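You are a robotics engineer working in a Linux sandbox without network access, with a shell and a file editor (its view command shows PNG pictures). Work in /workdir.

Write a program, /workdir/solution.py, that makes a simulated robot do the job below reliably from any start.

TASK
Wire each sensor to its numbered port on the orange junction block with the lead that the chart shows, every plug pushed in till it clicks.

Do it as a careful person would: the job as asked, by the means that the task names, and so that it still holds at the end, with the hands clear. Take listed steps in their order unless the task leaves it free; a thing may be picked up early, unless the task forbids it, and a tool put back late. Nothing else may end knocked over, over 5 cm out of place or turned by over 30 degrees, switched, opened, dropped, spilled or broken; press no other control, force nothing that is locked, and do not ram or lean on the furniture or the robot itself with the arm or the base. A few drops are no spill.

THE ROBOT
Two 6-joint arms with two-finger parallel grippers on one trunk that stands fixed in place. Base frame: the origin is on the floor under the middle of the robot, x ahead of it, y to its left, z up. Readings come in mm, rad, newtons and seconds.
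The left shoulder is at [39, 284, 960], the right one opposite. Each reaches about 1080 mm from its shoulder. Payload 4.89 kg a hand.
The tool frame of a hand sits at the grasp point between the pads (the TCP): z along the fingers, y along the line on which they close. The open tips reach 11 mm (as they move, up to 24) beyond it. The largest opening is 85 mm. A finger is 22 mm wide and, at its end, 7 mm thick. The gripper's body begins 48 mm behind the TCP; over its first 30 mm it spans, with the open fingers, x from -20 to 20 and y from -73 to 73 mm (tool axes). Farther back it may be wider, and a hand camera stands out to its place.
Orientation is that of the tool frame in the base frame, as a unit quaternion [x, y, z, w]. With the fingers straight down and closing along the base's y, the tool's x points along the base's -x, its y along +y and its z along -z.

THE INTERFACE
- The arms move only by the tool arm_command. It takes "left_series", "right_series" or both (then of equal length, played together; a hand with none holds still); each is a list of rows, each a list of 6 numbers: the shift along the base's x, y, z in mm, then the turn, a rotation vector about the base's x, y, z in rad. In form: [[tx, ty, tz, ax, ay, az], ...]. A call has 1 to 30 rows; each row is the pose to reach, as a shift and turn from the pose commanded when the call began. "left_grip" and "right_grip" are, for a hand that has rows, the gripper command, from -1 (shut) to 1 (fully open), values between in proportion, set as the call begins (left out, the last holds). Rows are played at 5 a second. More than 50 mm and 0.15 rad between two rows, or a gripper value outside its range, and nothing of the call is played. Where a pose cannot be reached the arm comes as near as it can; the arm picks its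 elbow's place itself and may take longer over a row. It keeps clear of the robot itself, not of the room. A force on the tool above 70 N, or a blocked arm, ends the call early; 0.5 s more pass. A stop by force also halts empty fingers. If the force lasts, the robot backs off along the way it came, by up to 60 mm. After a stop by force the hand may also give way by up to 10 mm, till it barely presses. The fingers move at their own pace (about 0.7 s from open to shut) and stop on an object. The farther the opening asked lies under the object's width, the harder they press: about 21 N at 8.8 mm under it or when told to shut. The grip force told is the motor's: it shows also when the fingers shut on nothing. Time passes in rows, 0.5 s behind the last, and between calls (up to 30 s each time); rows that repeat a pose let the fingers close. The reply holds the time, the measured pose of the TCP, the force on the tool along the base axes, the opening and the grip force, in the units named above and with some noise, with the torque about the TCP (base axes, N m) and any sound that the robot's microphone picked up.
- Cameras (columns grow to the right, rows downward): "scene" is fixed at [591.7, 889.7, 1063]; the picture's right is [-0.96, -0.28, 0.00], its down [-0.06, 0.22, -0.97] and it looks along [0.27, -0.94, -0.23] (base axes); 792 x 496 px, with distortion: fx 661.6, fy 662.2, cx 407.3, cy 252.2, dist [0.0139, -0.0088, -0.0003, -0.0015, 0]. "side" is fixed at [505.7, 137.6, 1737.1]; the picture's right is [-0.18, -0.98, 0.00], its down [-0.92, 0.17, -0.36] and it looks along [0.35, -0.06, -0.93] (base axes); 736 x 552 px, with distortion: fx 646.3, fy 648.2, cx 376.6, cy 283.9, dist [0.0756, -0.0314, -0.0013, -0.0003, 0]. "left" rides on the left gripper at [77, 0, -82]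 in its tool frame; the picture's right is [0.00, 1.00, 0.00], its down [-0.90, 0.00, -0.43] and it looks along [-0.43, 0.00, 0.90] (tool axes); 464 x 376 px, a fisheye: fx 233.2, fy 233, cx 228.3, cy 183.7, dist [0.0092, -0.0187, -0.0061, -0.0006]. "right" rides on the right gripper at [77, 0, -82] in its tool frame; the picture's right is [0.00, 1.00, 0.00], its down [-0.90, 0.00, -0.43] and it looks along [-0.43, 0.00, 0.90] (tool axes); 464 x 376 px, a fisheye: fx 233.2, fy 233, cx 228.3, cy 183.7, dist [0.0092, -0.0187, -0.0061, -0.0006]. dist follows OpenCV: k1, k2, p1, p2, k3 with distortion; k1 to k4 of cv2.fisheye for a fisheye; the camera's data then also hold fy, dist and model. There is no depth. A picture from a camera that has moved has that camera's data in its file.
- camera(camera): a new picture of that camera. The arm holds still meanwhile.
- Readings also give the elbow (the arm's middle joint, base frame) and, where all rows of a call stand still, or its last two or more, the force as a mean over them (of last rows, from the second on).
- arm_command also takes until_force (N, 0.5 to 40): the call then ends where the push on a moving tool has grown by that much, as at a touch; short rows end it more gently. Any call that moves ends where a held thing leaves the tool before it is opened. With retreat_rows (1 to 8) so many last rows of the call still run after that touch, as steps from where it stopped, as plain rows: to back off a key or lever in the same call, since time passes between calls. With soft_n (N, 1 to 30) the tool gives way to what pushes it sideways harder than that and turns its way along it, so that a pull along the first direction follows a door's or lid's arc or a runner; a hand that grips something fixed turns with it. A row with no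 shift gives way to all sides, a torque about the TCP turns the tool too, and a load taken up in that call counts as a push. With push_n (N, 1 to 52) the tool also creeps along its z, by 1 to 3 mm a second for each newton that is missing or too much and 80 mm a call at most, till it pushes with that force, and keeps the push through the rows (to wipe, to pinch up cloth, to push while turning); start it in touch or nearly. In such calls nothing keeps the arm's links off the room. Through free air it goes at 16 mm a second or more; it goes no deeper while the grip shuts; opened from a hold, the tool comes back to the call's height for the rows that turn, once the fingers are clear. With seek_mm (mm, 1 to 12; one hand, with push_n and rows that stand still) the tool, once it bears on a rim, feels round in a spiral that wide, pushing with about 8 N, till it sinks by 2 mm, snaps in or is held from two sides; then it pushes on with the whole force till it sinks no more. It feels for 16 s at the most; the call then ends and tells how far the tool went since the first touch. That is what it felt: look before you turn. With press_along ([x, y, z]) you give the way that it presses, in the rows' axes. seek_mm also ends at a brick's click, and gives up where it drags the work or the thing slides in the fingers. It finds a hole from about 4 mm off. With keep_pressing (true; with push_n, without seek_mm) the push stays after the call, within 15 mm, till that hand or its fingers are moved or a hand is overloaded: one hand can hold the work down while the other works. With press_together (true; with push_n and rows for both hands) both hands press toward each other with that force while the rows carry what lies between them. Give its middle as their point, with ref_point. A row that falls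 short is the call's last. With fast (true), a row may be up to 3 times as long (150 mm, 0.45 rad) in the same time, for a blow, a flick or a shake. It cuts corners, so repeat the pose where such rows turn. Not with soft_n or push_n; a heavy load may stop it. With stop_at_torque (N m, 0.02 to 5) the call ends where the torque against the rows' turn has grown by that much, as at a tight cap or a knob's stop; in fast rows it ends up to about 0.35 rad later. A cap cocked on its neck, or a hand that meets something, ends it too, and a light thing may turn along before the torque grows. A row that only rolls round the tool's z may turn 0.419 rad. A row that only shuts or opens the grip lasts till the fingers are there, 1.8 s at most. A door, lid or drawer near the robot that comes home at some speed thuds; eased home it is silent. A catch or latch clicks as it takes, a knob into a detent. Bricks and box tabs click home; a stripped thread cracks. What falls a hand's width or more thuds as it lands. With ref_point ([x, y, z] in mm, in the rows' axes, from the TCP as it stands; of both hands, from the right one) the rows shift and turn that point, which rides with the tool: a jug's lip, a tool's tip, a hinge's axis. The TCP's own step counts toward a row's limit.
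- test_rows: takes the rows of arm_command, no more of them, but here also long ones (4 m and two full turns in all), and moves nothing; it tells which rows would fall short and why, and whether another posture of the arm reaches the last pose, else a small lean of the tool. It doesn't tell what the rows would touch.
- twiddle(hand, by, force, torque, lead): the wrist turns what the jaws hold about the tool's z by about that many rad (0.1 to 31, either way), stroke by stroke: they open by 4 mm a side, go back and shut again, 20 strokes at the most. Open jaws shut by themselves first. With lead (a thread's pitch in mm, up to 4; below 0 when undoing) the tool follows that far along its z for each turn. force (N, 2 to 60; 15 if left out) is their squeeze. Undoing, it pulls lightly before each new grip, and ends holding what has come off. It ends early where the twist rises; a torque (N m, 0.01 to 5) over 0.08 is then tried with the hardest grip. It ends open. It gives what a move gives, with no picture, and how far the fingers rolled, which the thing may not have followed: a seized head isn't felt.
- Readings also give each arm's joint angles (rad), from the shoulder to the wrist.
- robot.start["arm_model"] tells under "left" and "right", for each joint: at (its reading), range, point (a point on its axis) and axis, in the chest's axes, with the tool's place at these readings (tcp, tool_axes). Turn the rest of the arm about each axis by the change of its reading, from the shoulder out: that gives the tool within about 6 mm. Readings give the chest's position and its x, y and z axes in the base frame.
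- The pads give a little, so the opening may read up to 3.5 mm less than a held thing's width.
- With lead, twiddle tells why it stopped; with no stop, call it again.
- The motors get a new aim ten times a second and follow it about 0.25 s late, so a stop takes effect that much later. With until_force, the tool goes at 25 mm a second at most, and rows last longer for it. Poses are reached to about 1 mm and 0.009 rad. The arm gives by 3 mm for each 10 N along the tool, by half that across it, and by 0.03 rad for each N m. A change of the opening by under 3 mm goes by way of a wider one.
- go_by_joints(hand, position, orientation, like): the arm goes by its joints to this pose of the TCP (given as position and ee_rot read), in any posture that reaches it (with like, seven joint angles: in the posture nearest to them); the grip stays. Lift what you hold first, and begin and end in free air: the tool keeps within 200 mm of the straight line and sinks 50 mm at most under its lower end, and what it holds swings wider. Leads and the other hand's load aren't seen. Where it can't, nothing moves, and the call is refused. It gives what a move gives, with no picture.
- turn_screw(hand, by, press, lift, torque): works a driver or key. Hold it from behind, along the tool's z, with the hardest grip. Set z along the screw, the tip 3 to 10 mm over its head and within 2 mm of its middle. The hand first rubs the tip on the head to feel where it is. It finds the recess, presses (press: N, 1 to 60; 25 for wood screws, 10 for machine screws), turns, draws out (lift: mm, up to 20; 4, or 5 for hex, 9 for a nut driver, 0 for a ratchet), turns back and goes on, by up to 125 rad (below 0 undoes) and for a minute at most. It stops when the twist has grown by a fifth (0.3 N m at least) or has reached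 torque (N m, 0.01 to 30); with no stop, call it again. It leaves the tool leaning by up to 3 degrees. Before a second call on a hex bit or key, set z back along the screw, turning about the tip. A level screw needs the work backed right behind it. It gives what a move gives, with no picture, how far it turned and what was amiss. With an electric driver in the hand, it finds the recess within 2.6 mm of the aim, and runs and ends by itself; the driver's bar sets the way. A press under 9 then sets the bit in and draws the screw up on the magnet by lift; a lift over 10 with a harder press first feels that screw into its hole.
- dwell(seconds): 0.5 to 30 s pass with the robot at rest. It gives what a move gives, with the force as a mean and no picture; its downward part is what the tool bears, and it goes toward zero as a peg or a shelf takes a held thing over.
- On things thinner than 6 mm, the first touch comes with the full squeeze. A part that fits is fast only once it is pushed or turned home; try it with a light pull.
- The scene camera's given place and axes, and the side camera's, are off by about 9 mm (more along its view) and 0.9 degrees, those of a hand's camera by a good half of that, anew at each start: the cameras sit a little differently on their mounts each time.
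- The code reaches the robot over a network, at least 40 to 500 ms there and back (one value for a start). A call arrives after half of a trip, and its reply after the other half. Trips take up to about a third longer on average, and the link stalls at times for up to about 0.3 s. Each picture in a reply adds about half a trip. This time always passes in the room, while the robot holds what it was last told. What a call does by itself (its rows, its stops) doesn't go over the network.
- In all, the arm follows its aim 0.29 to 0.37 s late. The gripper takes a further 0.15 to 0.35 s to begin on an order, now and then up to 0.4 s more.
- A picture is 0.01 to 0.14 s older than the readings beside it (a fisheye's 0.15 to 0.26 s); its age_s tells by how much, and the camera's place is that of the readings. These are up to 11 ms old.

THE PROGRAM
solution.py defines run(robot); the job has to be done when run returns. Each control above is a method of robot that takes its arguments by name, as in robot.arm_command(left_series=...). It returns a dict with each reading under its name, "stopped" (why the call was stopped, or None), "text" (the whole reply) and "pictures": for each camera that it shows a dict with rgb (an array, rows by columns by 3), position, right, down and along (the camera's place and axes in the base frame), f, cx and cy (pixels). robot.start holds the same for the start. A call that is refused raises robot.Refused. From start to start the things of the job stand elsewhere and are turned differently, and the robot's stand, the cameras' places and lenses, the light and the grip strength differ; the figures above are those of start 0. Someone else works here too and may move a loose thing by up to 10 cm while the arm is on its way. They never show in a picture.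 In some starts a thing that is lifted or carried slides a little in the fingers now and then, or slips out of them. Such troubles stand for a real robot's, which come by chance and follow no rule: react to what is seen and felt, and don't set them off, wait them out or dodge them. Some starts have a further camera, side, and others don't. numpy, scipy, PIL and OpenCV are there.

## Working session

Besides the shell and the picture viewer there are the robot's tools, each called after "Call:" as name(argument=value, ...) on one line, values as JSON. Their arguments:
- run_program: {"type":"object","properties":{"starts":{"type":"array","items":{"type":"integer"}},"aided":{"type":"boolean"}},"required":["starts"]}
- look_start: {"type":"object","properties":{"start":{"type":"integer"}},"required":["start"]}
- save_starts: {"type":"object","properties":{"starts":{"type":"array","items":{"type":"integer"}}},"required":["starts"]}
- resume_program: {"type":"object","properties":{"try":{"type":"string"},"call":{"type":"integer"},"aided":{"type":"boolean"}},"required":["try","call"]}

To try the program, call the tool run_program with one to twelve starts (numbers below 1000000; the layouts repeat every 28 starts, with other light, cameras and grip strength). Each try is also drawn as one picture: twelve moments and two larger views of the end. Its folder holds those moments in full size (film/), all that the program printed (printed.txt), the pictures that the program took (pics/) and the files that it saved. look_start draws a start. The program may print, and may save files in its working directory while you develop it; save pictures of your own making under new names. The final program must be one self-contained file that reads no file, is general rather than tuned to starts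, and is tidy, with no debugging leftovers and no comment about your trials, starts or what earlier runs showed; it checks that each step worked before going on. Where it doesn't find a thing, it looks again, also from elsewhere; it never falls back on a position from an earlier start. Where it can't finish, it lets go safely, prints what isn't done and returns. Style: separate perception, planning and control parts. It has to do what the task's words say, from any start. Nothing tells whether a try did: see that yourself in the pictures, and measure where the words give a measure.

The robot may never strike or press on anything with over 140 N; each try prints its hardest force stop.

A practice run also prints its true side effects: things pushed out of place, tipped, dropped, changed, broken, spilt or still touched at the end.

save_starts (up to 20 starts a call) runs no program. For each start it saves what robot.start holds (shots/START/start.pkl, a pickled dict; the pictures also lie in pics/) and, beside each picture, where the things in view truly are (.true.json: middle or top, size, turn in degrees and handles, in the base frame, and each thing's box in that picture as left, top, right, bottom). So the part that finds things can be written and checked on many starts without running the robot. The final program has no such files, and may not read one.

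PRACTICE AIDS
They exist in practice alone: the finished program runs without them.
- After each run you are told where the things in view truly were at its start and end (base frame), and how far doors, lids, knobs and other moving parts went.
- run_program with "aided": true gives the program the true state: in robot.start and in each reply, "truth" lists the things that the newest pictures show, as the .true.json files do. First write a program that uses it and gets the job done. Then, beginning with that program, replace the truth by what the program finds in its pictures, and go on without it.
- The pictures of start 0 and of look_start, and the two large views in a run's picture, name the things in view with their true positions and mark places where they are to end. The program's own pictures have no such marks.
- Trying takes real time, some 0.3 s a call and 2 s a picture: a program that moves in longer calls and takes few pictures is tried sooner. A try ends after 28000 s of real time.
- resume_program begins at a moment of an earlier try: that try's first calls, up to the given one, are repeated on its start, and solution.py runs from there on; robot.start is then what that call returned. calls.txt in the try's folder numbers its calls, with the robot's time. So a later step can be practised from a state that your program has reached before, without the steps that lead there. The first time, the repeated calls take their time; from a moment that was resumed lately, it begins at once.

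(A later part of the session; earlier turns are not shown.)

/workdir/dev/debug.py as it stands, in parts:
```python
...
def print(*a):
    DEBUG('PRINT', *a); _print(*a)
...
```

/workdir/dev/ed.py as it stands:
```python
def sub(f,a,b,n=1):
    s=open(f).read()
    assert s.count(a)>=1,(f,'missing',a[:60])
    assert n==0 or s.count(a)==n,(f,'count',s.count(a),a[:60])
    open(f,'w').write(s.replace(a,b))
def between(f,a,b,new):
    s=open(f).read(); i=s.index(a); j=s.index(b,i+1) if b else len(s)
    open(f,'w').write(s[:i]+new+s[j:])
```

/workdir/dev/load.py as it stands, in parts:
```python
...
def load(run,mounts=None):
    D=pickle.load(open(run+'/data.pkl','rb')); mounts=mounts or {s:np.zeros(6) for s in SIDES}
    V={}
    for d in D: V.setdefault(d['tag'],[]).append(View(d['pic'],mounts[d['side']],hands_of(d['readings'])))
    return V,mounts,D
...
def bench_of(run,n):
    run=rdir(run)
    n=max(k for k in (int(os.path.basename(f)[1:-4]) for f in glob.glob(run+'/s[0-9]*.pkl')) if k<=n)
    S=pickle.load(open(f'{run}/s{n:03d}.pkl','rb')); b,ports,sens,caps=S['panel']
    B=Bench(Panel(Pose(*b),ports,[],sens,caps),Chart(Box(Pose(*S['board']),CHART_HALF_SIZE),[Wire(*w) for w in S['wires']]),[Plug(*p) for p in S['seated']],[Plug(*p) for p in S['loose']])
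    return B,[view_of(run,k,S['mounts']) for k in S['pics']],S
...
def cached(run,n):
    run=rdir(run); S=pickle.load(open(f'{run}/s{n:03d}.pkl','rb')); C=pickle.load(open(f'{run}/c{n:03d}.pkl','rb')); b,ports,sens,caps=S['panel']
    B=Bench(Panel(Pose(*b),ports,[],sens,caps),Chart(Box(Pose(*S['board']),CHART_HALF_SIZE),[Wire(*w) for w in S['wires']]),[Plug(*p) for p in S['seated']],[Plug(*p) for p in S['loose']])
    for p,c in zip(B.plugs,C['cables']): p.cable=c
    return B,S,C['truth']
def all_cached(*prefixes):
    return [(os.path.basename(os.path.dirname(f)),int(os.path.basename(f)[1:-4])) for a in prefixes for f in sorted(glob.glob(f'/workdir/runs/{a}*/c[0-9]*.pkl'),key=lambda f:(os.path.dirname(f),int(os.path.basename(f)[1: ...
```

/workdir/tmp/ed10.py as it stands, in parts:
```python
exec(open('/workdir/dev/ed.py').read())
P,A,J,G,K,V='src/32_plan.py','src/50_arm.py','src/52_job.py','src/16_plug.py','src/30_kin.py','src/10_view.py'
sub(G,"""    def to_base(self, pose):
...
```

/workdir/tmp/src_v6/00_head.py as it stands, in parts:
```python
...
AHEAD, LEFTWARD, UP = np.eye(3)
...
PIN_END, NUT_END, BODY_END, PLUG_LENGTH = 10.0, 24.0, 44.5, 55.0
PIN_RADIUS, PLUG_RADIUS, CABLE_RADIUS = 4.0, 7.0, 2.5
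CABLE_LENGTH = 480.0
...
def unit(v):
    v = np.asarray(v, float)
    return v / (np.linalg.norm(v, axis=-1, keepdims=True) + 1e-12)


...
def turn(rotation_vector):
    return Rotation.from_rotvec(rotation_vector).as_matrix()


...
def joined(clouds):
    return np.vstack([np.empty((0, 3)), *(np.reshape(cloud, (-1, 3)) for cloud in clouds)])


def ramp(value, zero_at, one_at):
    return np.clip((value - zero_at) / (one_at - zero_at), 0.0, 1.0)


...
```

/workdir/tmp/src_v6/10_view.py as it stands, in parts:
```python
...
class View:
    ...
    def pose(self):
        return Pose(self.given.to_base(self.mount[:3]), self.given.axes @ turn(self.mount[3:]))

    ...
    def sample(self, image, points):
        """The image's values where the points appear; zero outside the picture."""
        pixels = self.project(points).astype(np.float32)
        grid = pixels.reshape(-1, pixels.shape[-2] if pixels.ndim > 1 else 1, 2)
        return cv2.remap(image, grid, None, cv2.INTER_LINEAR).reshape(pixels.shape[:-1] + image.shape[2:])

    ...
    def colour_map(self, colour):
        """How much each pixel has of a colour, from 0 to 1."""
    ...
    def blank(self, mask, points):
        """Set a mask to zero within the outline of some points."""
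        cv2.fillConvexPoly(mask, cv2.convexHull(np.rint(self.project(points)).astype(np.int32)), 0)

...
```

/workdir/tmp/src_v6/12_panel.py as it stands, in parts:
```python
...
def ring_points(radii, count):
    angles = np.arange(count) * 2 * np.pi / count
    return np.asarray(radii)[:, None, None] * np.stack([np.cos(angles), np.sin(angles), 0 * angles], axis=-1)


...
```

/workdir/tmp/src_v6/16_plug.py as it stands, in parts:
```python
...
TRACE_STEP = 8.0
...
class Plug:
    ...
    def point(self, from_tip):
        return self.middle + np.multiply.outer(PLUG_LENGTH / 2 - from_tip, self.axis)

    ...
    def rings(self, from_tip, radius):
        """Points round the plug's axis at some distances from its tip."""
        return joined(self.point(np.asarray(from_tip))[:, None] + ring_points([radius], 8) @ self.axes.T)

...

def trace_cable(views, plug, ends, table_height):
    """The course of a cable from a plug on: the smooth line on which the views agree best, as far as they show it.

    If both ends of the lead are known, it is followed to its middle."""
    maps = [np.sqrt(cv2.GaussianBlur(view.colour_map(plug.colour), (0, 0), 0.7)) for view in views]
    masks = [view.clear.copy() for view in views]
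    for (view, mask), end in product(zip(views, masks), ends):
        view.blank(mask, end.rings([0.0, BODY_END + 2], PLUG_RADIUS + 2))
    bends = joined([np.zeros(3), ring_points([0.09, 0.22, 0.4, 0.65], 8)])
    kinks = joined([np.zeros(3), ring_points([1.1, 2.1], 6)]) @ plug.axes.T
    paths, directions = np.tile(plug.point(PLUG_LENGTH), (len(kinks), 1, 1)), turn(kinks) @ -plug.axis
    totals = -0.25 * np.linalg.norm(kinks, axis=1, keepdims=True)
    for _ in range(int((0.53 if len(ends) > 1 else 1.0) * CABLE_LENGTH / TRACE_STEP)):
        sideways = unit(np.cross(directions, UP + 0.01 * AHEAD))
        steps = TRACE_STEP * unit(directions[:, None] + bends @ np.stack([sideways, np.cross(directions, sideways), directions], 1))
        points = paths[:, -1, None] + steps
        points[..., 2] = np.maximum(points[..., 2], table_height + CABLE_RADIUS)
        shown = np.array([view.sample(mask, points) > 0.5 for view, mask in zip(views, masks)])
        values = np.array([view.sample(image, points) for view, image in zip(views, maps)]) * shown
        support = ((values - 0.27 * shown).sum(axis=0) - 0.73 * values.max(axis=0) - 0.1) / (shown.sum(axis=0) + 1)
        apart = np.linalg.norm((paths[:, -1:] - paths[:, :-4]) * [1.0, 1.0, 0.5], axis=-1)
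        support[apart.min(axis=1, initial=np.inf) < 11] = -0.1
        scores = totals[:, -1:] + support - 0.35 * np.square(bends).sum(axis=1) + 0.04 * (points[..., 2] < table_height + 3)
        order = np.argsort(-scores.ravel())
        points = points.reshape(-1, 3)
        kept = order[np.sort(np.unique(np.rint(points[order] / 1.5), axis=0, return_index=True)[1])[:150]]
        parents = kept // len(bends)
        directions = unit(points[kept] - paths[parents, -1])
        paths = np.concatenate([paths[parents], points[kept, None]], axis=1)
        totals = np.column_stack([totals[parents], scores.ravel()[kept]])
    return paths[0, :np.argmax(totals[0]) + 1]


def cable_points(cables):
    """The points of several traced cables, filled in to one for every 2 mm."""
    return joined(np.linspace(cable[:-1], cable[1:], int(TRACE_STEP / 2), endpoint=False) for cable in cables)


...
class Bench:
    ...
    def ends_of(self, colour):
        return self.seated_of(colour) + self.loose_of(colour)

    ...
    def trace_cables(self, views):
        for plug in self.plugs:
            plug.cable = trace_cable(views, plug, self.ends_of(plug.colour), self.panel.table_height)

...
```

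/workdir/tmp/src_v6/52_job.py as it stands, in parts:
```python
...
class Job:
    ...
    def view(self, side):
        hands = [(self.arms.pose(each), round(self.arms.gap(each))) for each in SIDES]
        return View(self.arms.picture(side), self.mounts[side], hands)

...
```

```bash
cd /workdir; cat > tmp/e.py <<'E'
exec(open('/workdir/dev/ed.py').read())
f='src/16_plug.py'
between(f,'def trace_cable(','    bends = joined','''def cable_mask(view, colour, plugs):
    """Where a view tells of a cable: not on the hands, on the lead's own plugs or where another plug may hide it."""
    own, others = view.clear.copy(), view.clear.copy()
    for plug in plugs:
        view.blank(own if plug.colour == colour else others, plug.rings([0.0, BODY_END + 2], PLUG_RADIUS + 2))
    return own * np.maximum(others, view.colour_map(colour))


def trace_cable(views, plug, bench):
    """The course of a cable from a plug on: the smooth line on which the views agree best, as far as they show it.

    If both ends of the lead are known, it is followed to its middle."""
    table_height, share = bench.panel.table_height, 0.53 if len(bench.ends_of(plug.colour)) > 1 else 1.0
    maps = [np.sqrt(cv2.GaussianBlur(view.colour_map(plug.colour), (0, 0), 0.7)) for view in views]
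    masks = [cable_mask(view, plug.colour, bench.plugs) for view in views]
''')
sub(f,'int((0.53 if len(ends) > 1 else 1.0) * CABLE_LENGTH / TRACE_STEP)','int(share * CABLE_LENGTH / TRACE_STEP)')
sub(f,'trace_cable(views, plug, self.ends_of(plug.colour), self.panel.table_height)','trace_cable(views, plug, self)')
E
python3 tmp/e.py; python3 dev/cloud.py 018_start35:282 018_start30:83
cat > tmp/w2.py <<'E'
# coverage of cached traces against truth
exec(open('/workdir/dev/load.py').read())
def dense(c): c=np.array(c); return joined(np.linspace(c[:-1],c[1:],30,endpoint=False))
tot=0;bad=[]
for run,n in all_cached('018'):
    B,S,T=cached(run,n)
    for p in B.plugs:
        t=T.get(p.colour+' lead')
        if not t: continue
        e=cKDTree(dense(t['corners'])).query(p.cable)[0]; tot+=1
        if (e<10).sum()<27 or (e>=10).sum()>3: bad.append((run,n,p.colour,p in B.seated,(e<10).sum(),(e>=10).sum()))
print(tot,len(bad))
for b in bad: print(*b)
E
python3 tmp/w2.py | head -120
```

```text
1560 1270
018_start28 30 purple False 6 24
018_start28 30 blue False 8 24
018_start28 30 blue False 27 5
018_start28 30 black False 7 25
018_start28 30 green False 22 6
018_start28 30 yellow False 7 25
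018_start28 83 blue True 3 29
018_start28 83 purple False 5 24
018_start28 83 blue False 7 25
018_start28 83 black False 7 25
018_start28 83 green False 24 4
018_start28 83 yellow False 7 25
018_start28 135 blue True 11 21
018_start28 135 blue True 8 24
018_start28 135 purple False 6 25
018_start28 135 purple False 26 1
018_start28 135 black False 7 25
018_start28 135 green False 21 7
018_start28 135 yellow False 7 25
018_start28 176 blue True 5 27
018_start28 176 blue True 4 28
018_start28 176 purple False 7 25
018_start28 176 black False 7 25
018_start28 176 green False 23 6
018_start28 176 yellow False 7 25
018_start28 235 blue True 5 27
018_start28 235 blue True 6 26
018_start28 235 black True 3 29
018_start28 235 purple False 6 24
018_start28 235 black False 4 28
018_start28 235 green False 22 6
018_start28 235 yellow False 7 25
018_start28 287 blue True 5 27
018_start28 287 blue True 6 26
018_start28 287 black True 10 22
018_start28 287 black True 10 22
018_start28 287 purple False 6 25
018_start28 287 green False 23 5
018_start28 287 yellow False 7 25
018_start28 340 blue True 5 27
018_start28 340 blue True 6 26
018_start28 340 black True 10 22
018_start28 340 black True 9 23
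018_start28 340 yellow True 5 27
018_start28 340 purple False 8 24
018_start28 340 green False 21 6
018_start28 340 yellow False 7 25
018_start28 393 blue True 5 27
018_start28 393 blue True 6 26
018_start28 393 black True 11 21
018_start28 393 black True 10 22
018_start28 393 yellow True 10 22
018_start28 393 yellow True 7 25
018_start28 393 purple False 7 25
018_start28 393 green False 23 6
018_start28 451 blue True 4 28
018_start28 451 blue True 6 26
018_start28 451 black True 11 21
018_start28 451 black True 9 23
018_start28 451 yellow True 5 27
018_start28 451 yellow True 5 27
018_start28 451 green True 5 27
018_start28 451 purple False 7 25
018_start28 451 green False 5 27
018_start28 489 blue True 5 27
018_start28 489 blue True 6 26
018_start28 489 black True 12 20
018_start28 489 black True 9 23
018_start28 489 yellow True 9 23
018_start28 489 yellow True 9 23
018_start28 489 green True 4 28
018_start28 489 purple False 7 24
018_start28 489 green False 4 28
018_start28 543 blue True 5 27
018_start28 543 blue True 6 26
018_start28 543 black True 12 20
018_start28 543 black True 10 22
018_start28 543 yellow True 9 23
018_start28 543 yellow True 7 25
018_start28 543 green True 13 19
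018_start28 543 green True 8 24
018_start28 543 purple False 7 24
018_start28 596 blue True 5 27
018_start28 596 blue True 6 26
018_start28 596 black True 12 20
018_start28 596 black True 9 23
018_start28 596 yellow True 9 23
018_start28 596 yellow True 8 24
018_start28 596 green True 14 18
018_start28 596 green True 7 25
018_start28 596 purple True 3 29
018_start28 596 purple False 14 18
018_start28 651 blue True 6 26
018_start28 651 blue True 6 26
018_start28 651 black True 11 21
018_start28 651 black True 7 25
018_start28 651 yellow True 9 23
018_start28 651 yellow True 7 25
018_start28 651 green True 14 18
018_start28 651 green True 8 24
018_start28 651 purple True 6 26
018_start28 651 purple True 2 30
018_start29 30 purple False 25 7
018_start29 30 blue False 12 20
018_start29 30 blue False 11 21
018_start29 30 black False 26 6
018_start29 30 yellow False 28 4
018_start29 86 blue True 6 26
018_start29 86 purple False 27 5
018_start29 86 purple False 25 7
018_start29 86 blue False 15 17
018_start29 86 black False 26 6
018_start29 86 green False 27 5
018_start29 139 blue True 12 20
018_start29 139 blue True 7 25
018_start29 139 purple False 24 8
018_start29 139 black False 26 6
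018_start29 139 green False 28 4
018_start29 188 blue True 6 26Traceback (most recent call last):
  File "/workdir/tmp/w2.py", line 13, in <module>
    for b in bad: print(*b)
                  ~~~~~^^^^
BrokenPipeError: [Errno 32] Broken pipe
```

View /workdir/tmp/a.png

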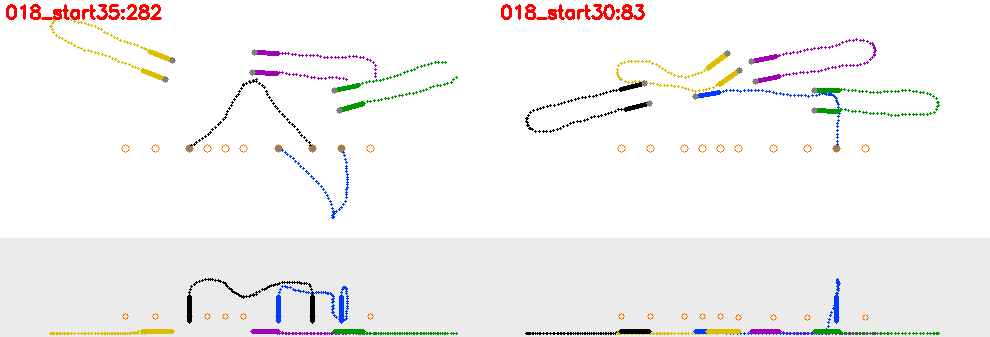

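```bash
cd /workdir; cat > tmp/e.py <<'E'
exec(open('/workdir/dev/ed.py').read())
f='src/16_plug.py'
sub(f,'''    If both ends of the lead are known, it is followed to its middle."""
    table_height, share = bench.panel.table_height, 0.53 if len(bench.ends_of(plug.colour)) > 1 else 1.0
''','''    If both ends of the lead are known, it is followed to its middle. The search goes further, to bridge a hidden part."""
    table_height = bench.panel.table_height
    count = int((0.53 if len(bench.ends_of(plug.colour)) > 1 else 1.0) * CABLE_LENGTH / TRACE_STEP)
''')
sub(f,'range(int(share * CABLE_LENGTH / TRACE_STEP))','range(count + 7)')
sub(f,'return paths[0, :np.argmax(totals[0]) + 1]','return paths[0, :min(count, np.argmax(totals[0])) + 1]')
E
python3 tmp/e.py
cat > tmp/w2.py <<'E'
# do the two halves of each lead meet? old (cached) and new
exec(open('/workdir/dev/load.py').read())
from multiprocessing import Pool
def gaps(B):
    out={}
    for w in B.chart.wires:
        e=B.ends_of(w.colour)
        if len(e)==2:
            a,b=e[0].cable,e[1].cable
            out[w.colour]=(int(np.linalg.norm(a[-6:,None]-b[-6:],axis=-1).min()),len(a),len(b))
    return out
def ok(g): return g[0]<10 and g[1]+g[2]>=58
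def one(a):
    run,n=a; B0,S,T=cached(run,n); B,V,S=bench_of(run,n); B.trace_cables(V)
    g0,g1=gaps(B0),gaps(B)
    return [(run,n,c,g0[c],g1[c]) for c in g0]
A=all_cached('018','017')
L=[a for i,a in enumerate(A) if i%6==0 or not all(ok(g) for g in gaps(cached(*a)[0]).values())]
print(len(A),len(L),flush=True)
with Pool(2) as P: R=sum(P.map(one,L,1),[])
print(len(R),'bad old',sum(not ok(r[3]) for r in R),'bad new',sum(not ok(r[4]) for r in R))
for r in R:
    if not ok(r[4]): print(*r)
E
time python3 tmp/w2.py
```

```text
292 171
855 bad old 228 bad new 101
018_start28 30 green (41, 29, 28) (41, 29, 28)
018_start28 83 green (38, 30, 28) (38, 30, 28)
018_start28 135 green (41, 29, 28) (40, 29, 28)
018_start28 176 green (31, 29, 30) (10, 32, 30)
018_start28 235 green (40, 29, 28) (39, 29, 28)
018_start28 287 green (41, 29, 28) (39, 29, 28)
018_start28 340 green (44, 27, 29) (40, 28, 29)
018_start28 393 green (33, 30, 29) (18, 29, 32)
018_start31 30 purple (52, 29, 26) (49, 29, 27)
018_start31 84 purple (48, 30, 27) (49, 29, 27)
018_start31 139 purple (56, 29, 25) (56, 29, 25)
018_start31 196 purple (47, 29, 27) (47, 29, 27)
018_start31 196 green (41, 27, 31) (22, 32, 29)
018_start31 245 purple (54, 29, 26) (53, 29, 26)
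018_start31 298 purple (48, 29, 27) (51, 29, 26)
018_start31 351 purple (50, 29, 27) (49, 29, 27)
018_start31 382 purple (54, 28, 26) (54, 27, 25)
018_start31 442 purple (48, 29, 27) (48, 29, 27)
018_start31 482 purple (54, 29, 26) (55, 29, 25)
018_start31 517 purple (55, 29, 25) (56, 29, 24)
018_start31 517 black (11, 32, 32) (11, 32, 32)
018_start31 571 purple (56, 29, 23) (56, 29, 23)
018_start31 623 purple (31, 28, 30) (21, 32, 29)
018_start32 342 green (28, 29, 31) (14, 32, 30)
018_start33 30 purple (81, 20, 32) (86, 20, 32)
018_start33 83 purple (79, 21, 32) (80, 21, 32)
018_start33 83 green (36, 29, 29) (35, 29, 29)
018_start33 135 purple (88, 20, 32) (81, 20, 30)
018_start33 135 green (37, 29, 29) (21, 32, 29)
018_start33 175 purple (89, 20, 32) (82, 21, 32)
018_start33 175 green (43, 28, 28) (43, 28, 28)
018_start33 234 purple (84, 32, 19) (81, 32, 20)
018_start33 234 green (44, 28, 28) (24, 32, 28)
018_start33 286 purple (79, 21, 32) (77, 21, 32)
018_start33 286 green (32, 30, 29) (20, 32, 29)
018_start33 341 purple (85, 20, 32) (78, 21, 32)
018_start33 341 green (39, 28, 29) (39, 28, 29)
018_start33 394 purple (88, 20, 32) (79, 21, 32)
018_start33 394 green (37, 29, 29) (19, 32, 29)
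018_start35 30 purple (66, 21, 32) (64, 22, 32)
018_start35 30 green (37, 30, 28) (37, 30, 28)
018_start35 85 purple (69, 21, 32) (65, 22, 32)
018_start35 85 green (41, 28, 29) (21, 32, 29)
018_start35 137 purple (69, 21, 32) (62, 22, 32)
018_start35 137 green (42, 29, 28) (40, 29, 28)
018_start35 177 purple (68, 21, 32) (63, 22, 32)
018_start35 177 green (34, 29, 30) (13, 32, 30)
018_start35 233 green (38, 29, 29) (40, 29, 29)
018_start35 282 purple (70, 21, 32) (62, 22, 32)
018_start35 282 green (40, 28, 30) (12, 32, 30)
018_start35 312 green (39, 28, 30) (14, 32, 30)
018_start35 342 green (39, 28, 30) (36, 29, 30)
018_start35 393 purple (63, 22, 32) (63, 22, 32)
018_start35 393 green (40, 28, 30) (44, 28, 28)
018_start35 446 green (40, 28, 30) (36, 29, 30)
018_start35 482 green (39, 28, 30) (13, 32, 30)
018_start38 30 purple (60, 23, 31) (11, 32, 30)
018_start38 30 green (49, 29, 26) (49, 29, 26)
018_start38 90 green (41, 29, 28) (50, 29, 26)
018_start38 143 green (48, 30, 25) (48, 30, 25)
018_start38 182 purple (51, 25, 31) (10, 32, 30)
018_start38 182 green (50, 29, 26) (49, 29, 26)
018_start38 237 blue (49, 32, 32) (48, 32, 32)
018_start38 237 green (46, 29, 27) (46, 29, 27)
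018_start38 290 purple (57, 23, 30) (57, 23, 30)
018_start38 290 blue (46, 32, 32) (44, 32, 32)
018_start38 290 green (50, 29, 26) (48, 29, 26)
018_start38 343 purple (61, 23, 32) (58, 23, 30)
018_start38 343 blue (49, 32, 32) (48, 32, 32)
018_start38 343 green (49, 28, 26) (49, 28, 26)
018_start38 395 blue (49, 32, 32) (49, 32, 32)
018_start38 395 green (51, 28, 25) (50, 28, 25)
018_start38 455 blue (50, 32, 32) (51, 32, 32)
018_start38 511 blue (52, 32, 32) (50, 32, 32)
018_start38 564 black (195, 4, 32) (189, 4, 32)
018_start41 30 green (40, 28, 29) (40, 28, 29)
018_start41 83 green (35, 29, 30) (38, 29, 29)
018_start41 134 green (34, 29, 30) (40, 27, 29)
018_start41 174 green (33, 29, 30) (33, 29, 30)
018_start41 230 green (34, 29, 30) (35, 29, 30)
018_start41 279 green (39, 29, 29) (35, 29, 29)
018_start41 332 green (40, 28, 29) (39, 28, 29)
018_start41 384 green (37, 28, 30) (37, 28, 30)
017_start12 143 yellow (186, 6, 32) (145, 32, 32)
017_start2 30 green (37, 28, 27) (20, 28, 32)
017_start2 83 green (30, 28, 28) (19, 29, 32)
017_start2 139 green (38, 28, 27) (11, 30, 32)
017_start2 139 yellow (182, 22, 31) (215, 4, 32)
017_start2 169 yellow (179, 22, 32) (181, 22, 32)
017_start2 209 yellow (184, 22, 31) (212, 3, 31)
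017_start2 266 yellow (177, 22, 32) (205, 5, 32)
017_start2 315 green (35, 27, 29) (10, 32, 30)
017_start2 315 yellow (186, 22, 31) (214, 4, 31)
017_start2 356 green (37, 28, 27) (18, 29, 32)
017_start2 413 green (36, 28, 27) (36, 29, 29)
017_start2 467 green (37, 27, 28) (10, 32, 30)
017_start5 135 purple (81, 19, 32) (80, 21, 32)
017_start5 175 purple (78, 19, 32) (76, 21, 32)
017_start5 397 purple (68, 20, 32) (73, 22, 32)
017_start9 135 green (38, 27, 28) (41, 28, 29)
017_start9 286 green (37, 28, 27) (15, 29, 32)
real	5m53.826s
user	11m28.806s
sys	0m5.126s
```

```bash
cd /workdir; rm -rf tmp/src_x; cp -r src tmp/src_x; cat > tmp/e.py <<'E'
exec(open('/workdir/dev/ed.py').read())
f='tmp/src_x/16_plug.py'
sub(f,'''        support = ((values - 0.27 * shown).sum(axis=0) - 0.73 * values.max(axis=0) - 0.1) / (shown.sum(axis=0) + 1)
''','''        shown = np.maximum(values, shown * [ramp(np.linalg.norm(points - view.pose.place, axis=-1), 750, 400) for view in views])
        support = ((values - 0.27 * shown).sum(axis=0) - 0.73 * values.max(axis=0) - 0.1) / (shown.sum(axis=0) + 1)
''')
E
python3 tmp/e.py
sed -i 's/^L=.*/L=[a for i,a in enumerate(A) if i%6==0 or not all(ok(g) for g in gaps(cached(*a)[0]).values())][::int(sys.argv[1])]/' tmp/w2.py
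time SRC=/workdir/tmp/src_x python3 tmp/w2.py 1 | awk 'NR<3 || $3!="green"'
```

```text
292 171
855 bad old 228 bad new 13
018_start28 135 yellow (0, 32, 32) (121, 32, 32)
018_start31 517 black (11, 32, 32) (11, 32, 32)
018_start38 395 blue (49, 32, 32) (49, 32, 32)
017_start10 237 blue (1, 32, 32) (46, 32, 32)
017_start10 341 blue (0, 32, 32) (45, 32, 32)
017_start12 143 yellow (186, 6, 32) (189, 8, 32)
017_start2 139 yellow (182, 22, 31) (216, 4, 32)
017_start2 169 yellow (179, 22, 32) (183, 23, 32)
017_start2 209 yellow (184, 22, 31) (183, 23, 32)
017_start2 266 yellow (177, 22, 32) (181, 23, 32)
017_start2 315 yellow (186, 22, 31) (210, 4, 32)
017_start3 85 blue (90, 23, 32) (113, 5, 32)
017_start9 233 black (3, 32, 32) (13, 32, 32)
real	6m29.879s
user	12m40.622s
sys	0m5.281s
```

```bash
cd /workdir; SRC=/workdir/tmp/src_x python3 dev/cloud.py 018_start28:135 017_start10:237 017_start3:85 017_start12:143 018_start38:395 017_start2:169; cp tmp/a.png tmp/b.png;  python3 dev/cloud.py 018_start28:135 017_start10:237 017_start3:85; python3 -c "
import cv2,numpy as np
cv2.imwrite('/workdir/tmp/b.png',np.vstack([cv2.imread('/workdir/tmp/b.png'),cv2.imread('/workdir/tmp/a.png')]))"
```

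```text
(no output)
```

View /workdir/tmp/b.png

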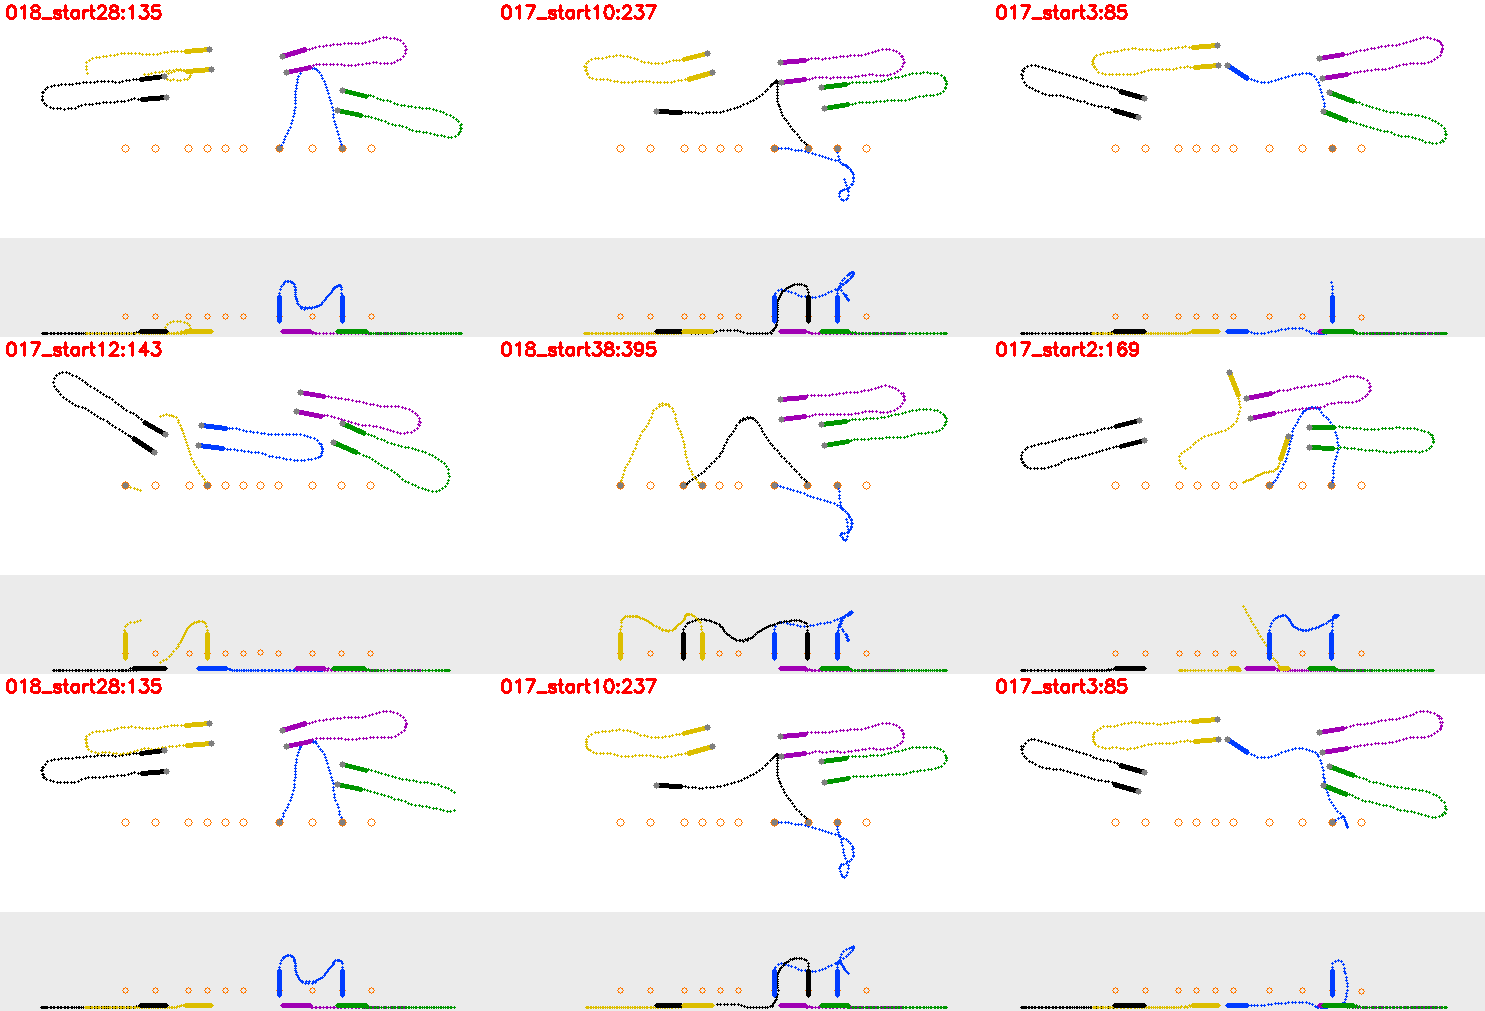

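```bash
cd /workdir; cp tmp/src_x/16_plug.py src/16_plug.py; cat > tmp/w3.py <<'E'
exec(open('/workdir/dev/load.py').read())
from multiprocessing import Pool
exec(open('/workdir/tmp/w2.py').read().split('from multiprocessing import Pool')[1].split('def one')[0])
src=open('/workdir/src/16_plug.py').read(); src=src[src.index('def trace_cable('):src.index('def cable_points(')]
C=[('018_start28',135,'yellow'),('018_start31',517,'black'),('018_start38',395,'blue'),('017_start10',237,'blue'),('017_start12',143,'yellow'),('017_start2',139,'yellow'),('017_start2',169,'yellow'),('017_start3',85,'blue'),('017_start9',233,'black'),('018_start35',282,'purple'),('018_start33',30,'purple'),('018_start30',83,'yellow'),('018_start38',564,'black')]
VAR=[('1.5','150'),('2.2','150'),('3.0','150'),('2.2','300'),('3.0','300')]
def one(c):
    B,V,S=bench_of(c[0],c[1]); out=[]
    for g,k in VAR:
        exec(src.replace('/ 1.5)',f'/ {g})').replace('[:150]',f'[:{k}]'),globals())
        for p in B.ends_of(c[2]): p.cable=trace_cable(V,p,B)
        a,b=(p.cable for p in B.ends_of(c[2])); out.append((int(np.linalg.norm(a[-6:,None]-b[-6:],axis=-1).min()),len(a),len(b)))
    return c,out
with Pool(2) as P:
    for r in P.map(one,C,1): print(*r[0],*r[1])
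E
time python3 tmp/w3.py
```

```text
018_start28 135 yellow (121, 32, 32) (1, 32, 32) (2, 32, 32) (1, 32, 32) (0, 32, 32)
018_start31 517 black (11, 32, 32) (8, 32, 32) (8, 32, 32) (8, 32, 32) (8, 32, 32)
018_start38 395 blue (49, 32, 32) (3, 32, 32) (159, 28, 32) (3, 32, 32) (39, 32, 32)
017_start10 237 blue (46, 32, 32) (1, 32, 32) (47, 32, 32) (1, 32, 32) (47, 32, 32)
017_start12 143 yellow (189, 8, 32) (2, 32, 32) (3, 32, 32) (2, 32, 32) (3, 32, 32)
017_start2 139 yellow (216, 4, 32) (186, 25, 32) (191, 25, 32) (188, 24, 32) (92, 32, 32)
017_start2 169 yellow (183, 23, 32) (183, 22, 32) (114, 32, 32) (108, 32, 32) (79, 32, 32)
017_start3 85 blue (113, 5, 32) (10, 32, 32) (125, 8, 32) (1, 32, 32) (2, 32, 32)
017_start9 233 black (13, 32, 32) (1, 32, 32) (3, 32, 32) (2, 32, 32) (3, 32, 32)
018_start35 282 purple (1, 32, 32) (1, 32, 32) (0, 32, 32) (2, 32, 32) (2, 32, 32)
018_start33 30 purple (3, 32, 32) (1, 32, 32) (1, 32, 32) (1, 32, 32) (1, 32, 32)
018_start30 83 yellow (3, 32, 32) (0, 32, 32) (1, 32, 32) (3, 32, 32) (1, 32, 32)
018_start38 564 black (2, 32, 32) (1, 32, 32) (0, 32, 32) (2, 32, 32) (0, 32, 32)
real	0m34.330s
user	1m2.915s
sys	0m0.375s
```

```bash
cd /workdir; cat > tmp/e.py <<'E'
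exec(open('/workdir/dev/ed.py').read())
f='src/16_plug.py'
between(f,'def cable_mask(','def cable_points(','''def cable_maps(view, colour, plugs):
    """A view's map of a cable's colour, and one of where that counts: not on the hands, on the lead's own plugs
    or where another plug may hide the cable."""
    own, others, amount = view.clear.copy(), view.clear.copy(), view.colour_map(colour)
    for plug in plugs:
        view.blank(own if plug.colour == colour else others, plug.rings([0.0, BODY_END + 2], PLUG_RADIUS + 2))
    return np.dstack([np.sqrt(cv2.GaussianBlur(amount, (0, 0), 0.7)), own * np.maximum(others, amount)])


def cable_support(views, maps, points):
    """How well the views agree that a cable runs through each point. A far view may miss it; one alone is not enough."""
    amounts, shown = np.moveaxis([view.sample(both, points) for view, both in zip(views, maps)], -1, 0)
    nearness = [ramp(np.linalg.norm(points - view.pose.place, axis=-1), 750, 400) for view in views]
    amounts, weights = amounts * (shown > 0.5), np.maximum(amounts, nearness) * (shown > 0.5)
    return ((amounts - 0.27 * weights).sum(axis=0) - 0.73 * amounts.max(axis=0) - 0.1) / (weights.sum(axis=0) + 1)


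def trace_cable(views, plug, bench):
    """The course of a cable from a plug on: the smooth line on which the views agree best, as far as they show it.

    If both ends of the lead are known, it is followed to its middle. The search goes further, to bridge a hidden part."""
    table_height = bench.panel.table_height
    count = int((0.53 if len(bench.ends_of(plug.colour)) > 1 else 1.0) * CABLE_LENGTH / TRACE_STEP)
    maps = [cable_maps(view, plug.colour, bench.plugs) for view in views]
    bends = joined([np.zeros(3), ring_points([0.09, 0.22, 0.4, 0.65], 8)])
    kinks = joined([np.zeros(3), ring_points([1.1, 2.1], 6)]) @ plug.axes.T
    paths, directions = np.tile(plug.point(PLUG_LENGTH), (len(kinks), 1, 1)), turn(kinks) @ -plug.axis
    totals = -0.25 * np.linalg.norm(kinks, axis=1, keepdims=True)
    for _ in range(count + 7):
        sideways = unit(np.cross(directions, UP + 0.01 * AHEAD))
        axes = np.stack([sideways, np.cross(directions, sideways), directions], axis=1)
        points = paths[:, -1, None] + TRACE_STEP * unit(directions[:, None] + bends @ axes)
        points[..., 2] = np.maximum(points[..., 2], table_height + CABLE_RADIUS)
        support = cable_support(views, maps, points)
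        apart = np.linalg.norm((paths[:, -1:] - paths[:, :-4]) * [1.0, 1.0, 0.5], axis=-1)
        support[apart.min(axis=1, initial=np.inf) < 11] = -0.1
        scores = totals[:, -1:] + support - 0.35 * np.square(bends).sum(axis=1) + 0.04 * (points[..., 2] < table_height + 3)
        order = np.argsort(-scores.ravel())
        points = points.reshape(-1, 3)
        kept = order[np.sort(np.unique(np.rint(points[order] / 2.2), axis=0, return_index=True)[1])[:200]]
        parents = kept // len(bends)
        directions = unit(points[kept] - paths[parents, -1])
        paths = np.concatenate([paths[parents], points[kept, None]], axis=1)
        totals = np.column_stack([totals[parents], scores.ravel()[kept]])
    return paths[0, :min(count, np.argmax(totals[0])) + 1]


''')
E
python3 tmp/e.py; time python3 tmp/w2.py 1
```

```text
292 171
855 bad old 228 bad new 8
017_start10 288 blue (2, 32, 32) (44, 32, 32)
017_start2 139 yellow (182, 22, 31) (188, 25, 32)
017_start2 169 yellow (179, 22, 32) (185, 25, 32)
017_start2 209 yellow (184, 22, 31) (190, 25, 32)
017_start2 266 yellow (177, 22, 32) (188, 22, 32)
017_start2 315 yellow (186, 22, 31) (188, 24, 32)
017_start3 523 green (45, 24, 32) (13, 32, 32)
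017_start8 449 yellow (213, 21, 32) (10, 32, 32)
real	6m34.667s
user	12m55.273s
sys	0m2.314s
```

```bash
cd /workdir; cat src/12_panel.py src/14_chart.py
```

```text
# ---- The junction block and the sensors ----------------------------------------------
# The block's frame lies on its top: x runs along the ports to the reader's right, y away from the reader.

def find_block(views):
    """The rough pose of the long orange block, from two views or more."""
    sightings, directions = [], []
    for view in views:
        bars = []
        for pixels in view.blobs("orange", 300):
            flat = view.at_height(pixels, view.pose.place[2] - 300)
            middle, (width, height), degrees = cv2.minAreaRect(flat[:, :2].astype(np.float32))
            if 2.2 < max(width, height) / (min(width, height) + 1) < 7:
                heading = np.radians(degrees if width > height else degrees + 90)
                bars.append((len(pixels), view.project(np.append(middle, flat[0, 2])), turn(heading * UP) @ AHEAD))
        if bars:
            _, pixel, direction = max(bars, key=lambda bar: bar[0])
            sightings.append((view, pixel))
            directions.append(direction * -np.sign(direction[1]))
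    if len(sightings) < 2:
        raise Trouble("the junction block is not in view")
    middle = triangulate(sightings)
    if max(np.linalg.norm(view.project(middle) - pixel) for view, pixel in sightings) > 15:
        raise Trouble("the views disagree on the junction block")
    return Pose(middle + UP * SOCKET_HEIGHT / 4, frame(UP, np.mean(directions, axis=0)))


def find_ports(views, block):
    """Rough places of the block's ports, from the white labels in front of them."""
    grid, rows = plane_grid(block, np.arange(-170.0, 171), np.arange(-70.0, 71)), []
    for view in views:
        orange = view.sample(view.colour_map("orange"), grid) > 0.5
        patches, count = ndimage.label(ndimage.binary_opening(ndimage.binary_fill_holes(orange) & ~orange, np.ones((14, 14))))
        value = view.sample(view.rgb.min(axis=2), grid)
        labels = [grid[patches == i].mean(axis=0) for i in range(1, count + 1)
                  if (patches == i).sum() < 600 and np.median(value[patches == i]) > 0.45]
        labels.sort(key=lambda label: label @ block.axes[:, 0])
        rows.append([view.project(label + LABEL_TO_PORT * block.axes[:, 1]) for label in labels])
    count = max(map(len, rows))
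    whole = [(view, row) for view, row in zip(views, rows) if len(row) == count]
    if count < 2 or len(whole) < 2:
        raise Trouble("the block's ports are not in view")
    ports = np.array([triangulate([(view, row[i]) for view, row in whole]) for i in range(count)])
    if np.ptp(ports[:, 2]) > 15 or abs(ports[:, 2].mean() - block.place[2]) > 30:
        raise Trouble("the views disagree on the ports")
    return ports


def ring_points(radii, count):
    angles = np.arange(count) * 2 * np.pi / count
    return np.asarray(radii)[:, None, None] * np.stack([np.cos(angles), np.sin(angles), 0 * angles], axis=-1)


def socket_pixel(view, place, search):
    """The pixel of the round socket near a place, or None if the view does not show it well."""
    sight = place - view.pose.place
    if angle_between(sight, -UP) > 0.95 or not view.shows(place):
        return None
    rings = ring_points(np.arange(2.0, 8.1, 0.75), 20)
    for step, steps in ((1.0, search), (0.3, 3), (0.08, 3)):
        offsets = np.arange(-steps, steps + 1) * step
        centres = plane_grid(Pose(place, np.eye(3)), offsets, offsets).reshape(-1, 3)
        colours = np.minimum(view.sample(view.rgb, centres[:, None, None] + rings), 0.9)
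        unround = (colours.var(axis=2).mean(axis=(1, 2)) + 0.002) / (colours.var(axis=(1, 2)).mean(axis=1) + 0.002)
        place = centres[np.argmin(unround)]
    return view.project(place) if unround.min() < 0.3 and view.shows(place + 1.3 * rings).all() else None


def is_capped(views, port):
    """A black cap covers about three times the area of an open port's hole."""
    span = np.arange(-15.0, 16)
    grid = plane_grid(Pose(port, np.eye(3)), span, span)
    areas = [view.sample(view.colour_map("black"), grid).sum() for view in views if view.shows(grid).all()]
    return len(areas) > 0 and np.median(areas) > 80


def find_sensors(views, block):
    """Rough places of the sockets that stand in line with the ports, beyond the block's ends."""
    xs, ys = np.arange(-420.0, 421), np.arange(-25.0, 26)
    grid, scores = plane_grid(block, xs, ys), []
    for view in views:
        value = cv2.GaussianBlur(view.sample(view.rgb.max(axis=2), grid), (0, 0), 1.0)
        ring = np.min([ndimage.shift(value, offset[:2], order=1) for offset in ring_points([7.0], 8)[0]], axis=0)
        usable = view.shows(grid) & (unit(view.pose.place - grid)[..., 2] > 0.6)
        scores.append(np.ma.array((ring - value) / (ring + value + 0.1), mask=~ndimage.binary_erosion(usable, iterations=8)))
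    scores = np.ma.stack(scores)
    score = np.ma.median(scores, axis=0).filled(0.0) * (scores.count(axis=0) > 1) * (np.abs(xs) > BLOCK_LENGTH / 2)
    return [grid[row, column] for row, column in peaks(score, 41, 0.36)]


def calibrate(views, mounts, places, search):
    """Fit the cameras' mounts (in place) and the sockets' places to all the views of those sockets."""
    seen = [(view, i, socket_pixel(view, place, search)) for view in views for i, place in enumerate(places)]
    seen = [(view, i, pixel) for view, i, pixel in seen if pixel is not None]
    if np.bincount([i for _, i, _ in seen], minlength=len(places)).min() < 2:
        raise Trouble("a socket is not seen from two places")
    groups = [(view, [i for v, i, _ in seen if v is view], np.array([p for v, _, p in seen if v is view]))
              for view in views]
    mount_spread = np.tile([3.5, 3.5, 3.5, 0.006, 0.006, 0.006], len(mounts))

    def misses(values):
        for mount, part in zip(mounts, values[:len(mount_spread)].reshape(-1, 6)):
            mount[:] = part
        points = values[len(mount_spread):].reshape(-1, 3)
        pixels = [(view.project(points[index]) - found).ravel() / 0.2 for view, index, found in groups if index]
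        return np.concatenate(pixels + [values[:len(mount_spread)] / mount_spread])

    fit = least_squares(misses, np.concatenate([*mounts, np.ravel(places)]), loss="soft_l1", f_scale=1.5, x_scale="jac")
    if np.median(np.abs(misses(fit.x))) > 2.5:
        raise Trouble("the views disagree on the sockets")
    DEBUG("calib", len(seen), np.median(np.abs(fit.fun)) * .2, np.abs(fit.fun).max() * .2)  # DEV
    return fit.x[len(mount_spread):].reshape(-1, 3)


def row_pose(ports):
    return Pose(np.mean(ports, axis=0), frame(UP, ports[-1] - ports[0]))


def best_views(views, points, count):
    """The views that show all the points, the nearest and steepest first."""
    middle = points.reshape(-1, 3).mean(axis=0)
    showing = [view for view in views if view.shows(points).all()]
    if not showing:
        raise Trouble("a part of the panel is not in view")
    return sorted(showing, key=lambda view: np.sum((view.pose.place - middle) ** 2) / (view.pose.place - middle)[2])[:count]


def glyph(ink):
    """The biggest mark of an ink picture, centred and scaled so that two marks can be correlated."""
    labels, count = ndimage.label(ink > 0.5 * ink.max())
    if count == 0:
        raise Trouble("a number cannot be read")
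    ink = ink * ndimage.binary_dilation(labels == np.argmax(np.bincount(labels.ravel())[1:]) + 1, iterations=4)
    indices = np.indices(ink.shape)
    middle = (indices * ink).sum(axis=(1, 2)) / ink.sum()
    spread = np.sqrt(((indices - middle[:, None, None]) ** 2 * ink).sum(axis=(1, 2)) / ink.sum())
    places = middle[:, None, None] + np.mgrid[-2.2:2.2:28j, -2.4:2.4:20j] * spread[:, None, None]
    mark = ndimage.gaussian_filter(ndimage.map_coordinates(ink, places, order=1), 0.8)
    return unit((mark - ndimage.gaussian_filter(mark, 4.0)).ravel())


def port_number(views, port, block):
    """The glyph on the label in front of a port."""
    span = np.arange(-8.0, 8.01, 0.25)
    grid = plane_grid(Pose(port, block.axes), span, -span - LABEL_TO_PORT)
    value = np.mean([view.sample(view.rgb[..., 0], grid) for view in best_views(views, grid, 2)], axis=0)
    return glyph(ramp(value, 0.85 * np.percentile(value, 75), value.min()))


def sensor_colour(views, socket, block):
    """The colour of the housing round a sensor's socket."""
    grid = plane_grid(Pose(socket, block.axes), [-10.0, -8.0, 8.0, 10.0], np.arange(-20.0, -8.0))
    return colour_name(np.median([view.sample(view.rgb, grid) for view in best_views(views, grid, 5)], axis=(0, 1, 2)))


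@dataclass
class Panel:
    block: Pose
    ports: np.ndarray
    numbers: list
    sensors: dict
    caps: np.ndarray

    @property
    def table_height(self):
        return self.block.place[2] - SOCKET_HEIGHT

    @property
    def rightward(self):
        return self.block.axes[:, 0]

    @property
    def away(self):
        return self.block.axes[:, 1]

    @property
    def sockets(self):
        return np.vstack([self.ports, *self.sensors.values()])


def measure_panel(views, mounts, rough_ports):
    """Measure every socket, and calibrate the cameras on them."""
    capped = np.array([is_capped(views, port) for port in rough_ports])
    ports = calibrate(views, mounts, rough_ports[~capped], search=13)
    ports = calibrate(views, mounts, ports, search=6)
    sockets = calibrate(views, mounts, [*ports, *find_sensors(views, row_pose(ports))], search=3)
    ports, sensors = sockets[:len(ports)], sockets[len(ports):]
    caps = rough_ports[capped] + np.mean(ports - rough_ports[~capped], axis=0)
    block = Pose(np.mean([*ports, *caps], axis=0), row_pose(ports).axes)
    return Panel(block, ports, [port_number(views, port, block) for port in ports],
                 {sensor_colour(views, socket, block): socket for socket in sensors}, caps)


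# ---- The chart -----------------------------------------------------------------------
# Each row has a swatch in the sensor's colour, a line in the lead's, and an orange field with the port's number.

@dataclass
class Wire:
    colour: str
    sockets: list


@dataclass
class Chart:
    board: Box
    wires: list


def find_number_fields(views):
    """The middles of the chart's orange number fields, from the bottom up."""
    def fields(view):
        hulls = [cv2.moments(cv2.convexHull(pixels.astype(np.int32))) for pixels in view.blobs("orange", 100)]
        return [(np.array([hull["m10"], hull["m01"]]) / hull["m00"], hull["m00"]) for hull in hulls if hull["m00"]]

    first, second = views
    places = []
    for (a, area), (b, _) in product(fields(first), fields(second)):
        place = triangulate([(first, a), (second, b)])
        size = np.sqrt(area) * np.linalg.norm(place - first.pose.place) / first.focal[0]
        if np.linalg.norm(first.project(place) - a) < 2 and 25 < size < 55:
            places.append(place)
    columns = [[p for p in places if np.linalg.norm(np.cross(p - a, unit(b - a))) < 6]
               for a, b in product(places, places) if b[2] - a[2] > 20]
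    return np.array(sorted(max(columns, key=len, default=[]), key=lambda place: place[2]))


def chart_pose(views, places):
    """The frame of the chart's face at its column of number fields, swung about it till both views agree."""
    upward = unit(places[-1] - places[0])
    rightward = unit(np.cross(upward, UP))
    axes = np.column_stack([rightward, upward, np.cross(rightward, upward)])

    def agreement(pose):
        grid = plane_grid(pose, np.arange(-360.0, 30, 2), np.arange(-110.0, 110, 2))
        shown = views[0].shows(grid) & views[1].shows(grid)
        a, b = (cv2.GaussianBlur(view.sample(view.rgb.min(axis=2), grid), (0, 0), 1.5)[shown] for view in views)
        return unit(a - a.mean()) @ unit(b - b.mean())

    return max((Pose(places.mean(axis=0), turn(swing * UP) @ axes) for swing in np.arange(-0.2, 0.2, 0.008)), key=agreement)


def read_row(views, row):
    """The sensor's colour, the lead's colour and the number's glyph of the row with its number field at a pose."""
    def picture(xs, ys):
        grid = plane_grid(row, xs, ys)
        weights = np.array([view.shows(grid) / np.linalg.norm(grid - view.pose.place, axis=-1) ** 12 for view in views])
        if not weights.any(axis=0).all():
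            raise Trouble("a part of the chart is hidden")
        shares = weights / weights.sum(axis=0)
        return sum(view.sample(view.rgb, grid) * share[..., None] for view, share in zip(views, shares))

    strip = picture(-np.arange(35.0, 280), np.arange(-13.0, 14))
    strip /= np.median(strip[-6:], axis=(0, 1))
    paleness = strip.min(axis=2)
    line = np.argmin(ndimage.uniform_filter1d(paleness[:, :40].mean(axis=1), 5))
    swatches, count = ndimage.label(ndimage.binary_erosion(paleness[3:-3].max(axis=0) < 0.85, iterations=5))
    if count == 0:
        raise Trouble("a row of the chart has no sensor")
    number = picture(np.arange(-16.0, 16, 0.5), -np.arange(-15.5, 15.6, 0.5))[..., 2]
    number -= np.minimum(number[:, :4], number[:, -4:]).mean(axis=1, keepdims=True)
    return (colour_name(np.median(strip[4:-4, swatches == count], axis=(0, 1))),
            colour_name(np.median(strip[line, :40], axis=0)),
            glyph(ramp(number, 0.1, number.max())))


def read_chart(views, panel):
    """Which sockets each lead has to join, and where the chart stands."""
    places = find_number_fields(views)
    if len(places) != len(panel.sensors):
        raise Trouble(f"{len(places)} rows are seen on the chart, and {len(panel.sensors)} sensors")
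    face = chart_pose(views, places)
    sensors, leads, numbers = zip(*(read_row(views, Pose(place, face.axes)) for place in places))
    if set(sensors) != set(panel.sensors) or len(set(leads)) != len(leads):
        raise Trouble(f"the chart's colours do not match the sensors: {sensors}, {leads}")
    likeness = np.array(numbers) @ np.array(panel.numbers).T
    DEBUG(sensors, leads, likeness.max(1), np.sort(likeness, 1)[:, -2], likeness.argmax(1))  # DEV
    rows, ports = linear_sum_assignment(-likeness)
    if len(rows) < len(places) or likeness[rows, ports].min() < 0.55:
        raise Trouble("the chart's numbers do not match the open ports")
    wires = [Wire(leads[row], [panel.sensors[sensors[row]], panel.ports[port]]) for row, port in zip(rows, ports)]
    return Chart(Box(Pose(face.to_base(CHART_MIDDLE), face.axes), CHART_HALF_SIZE), wires)
```

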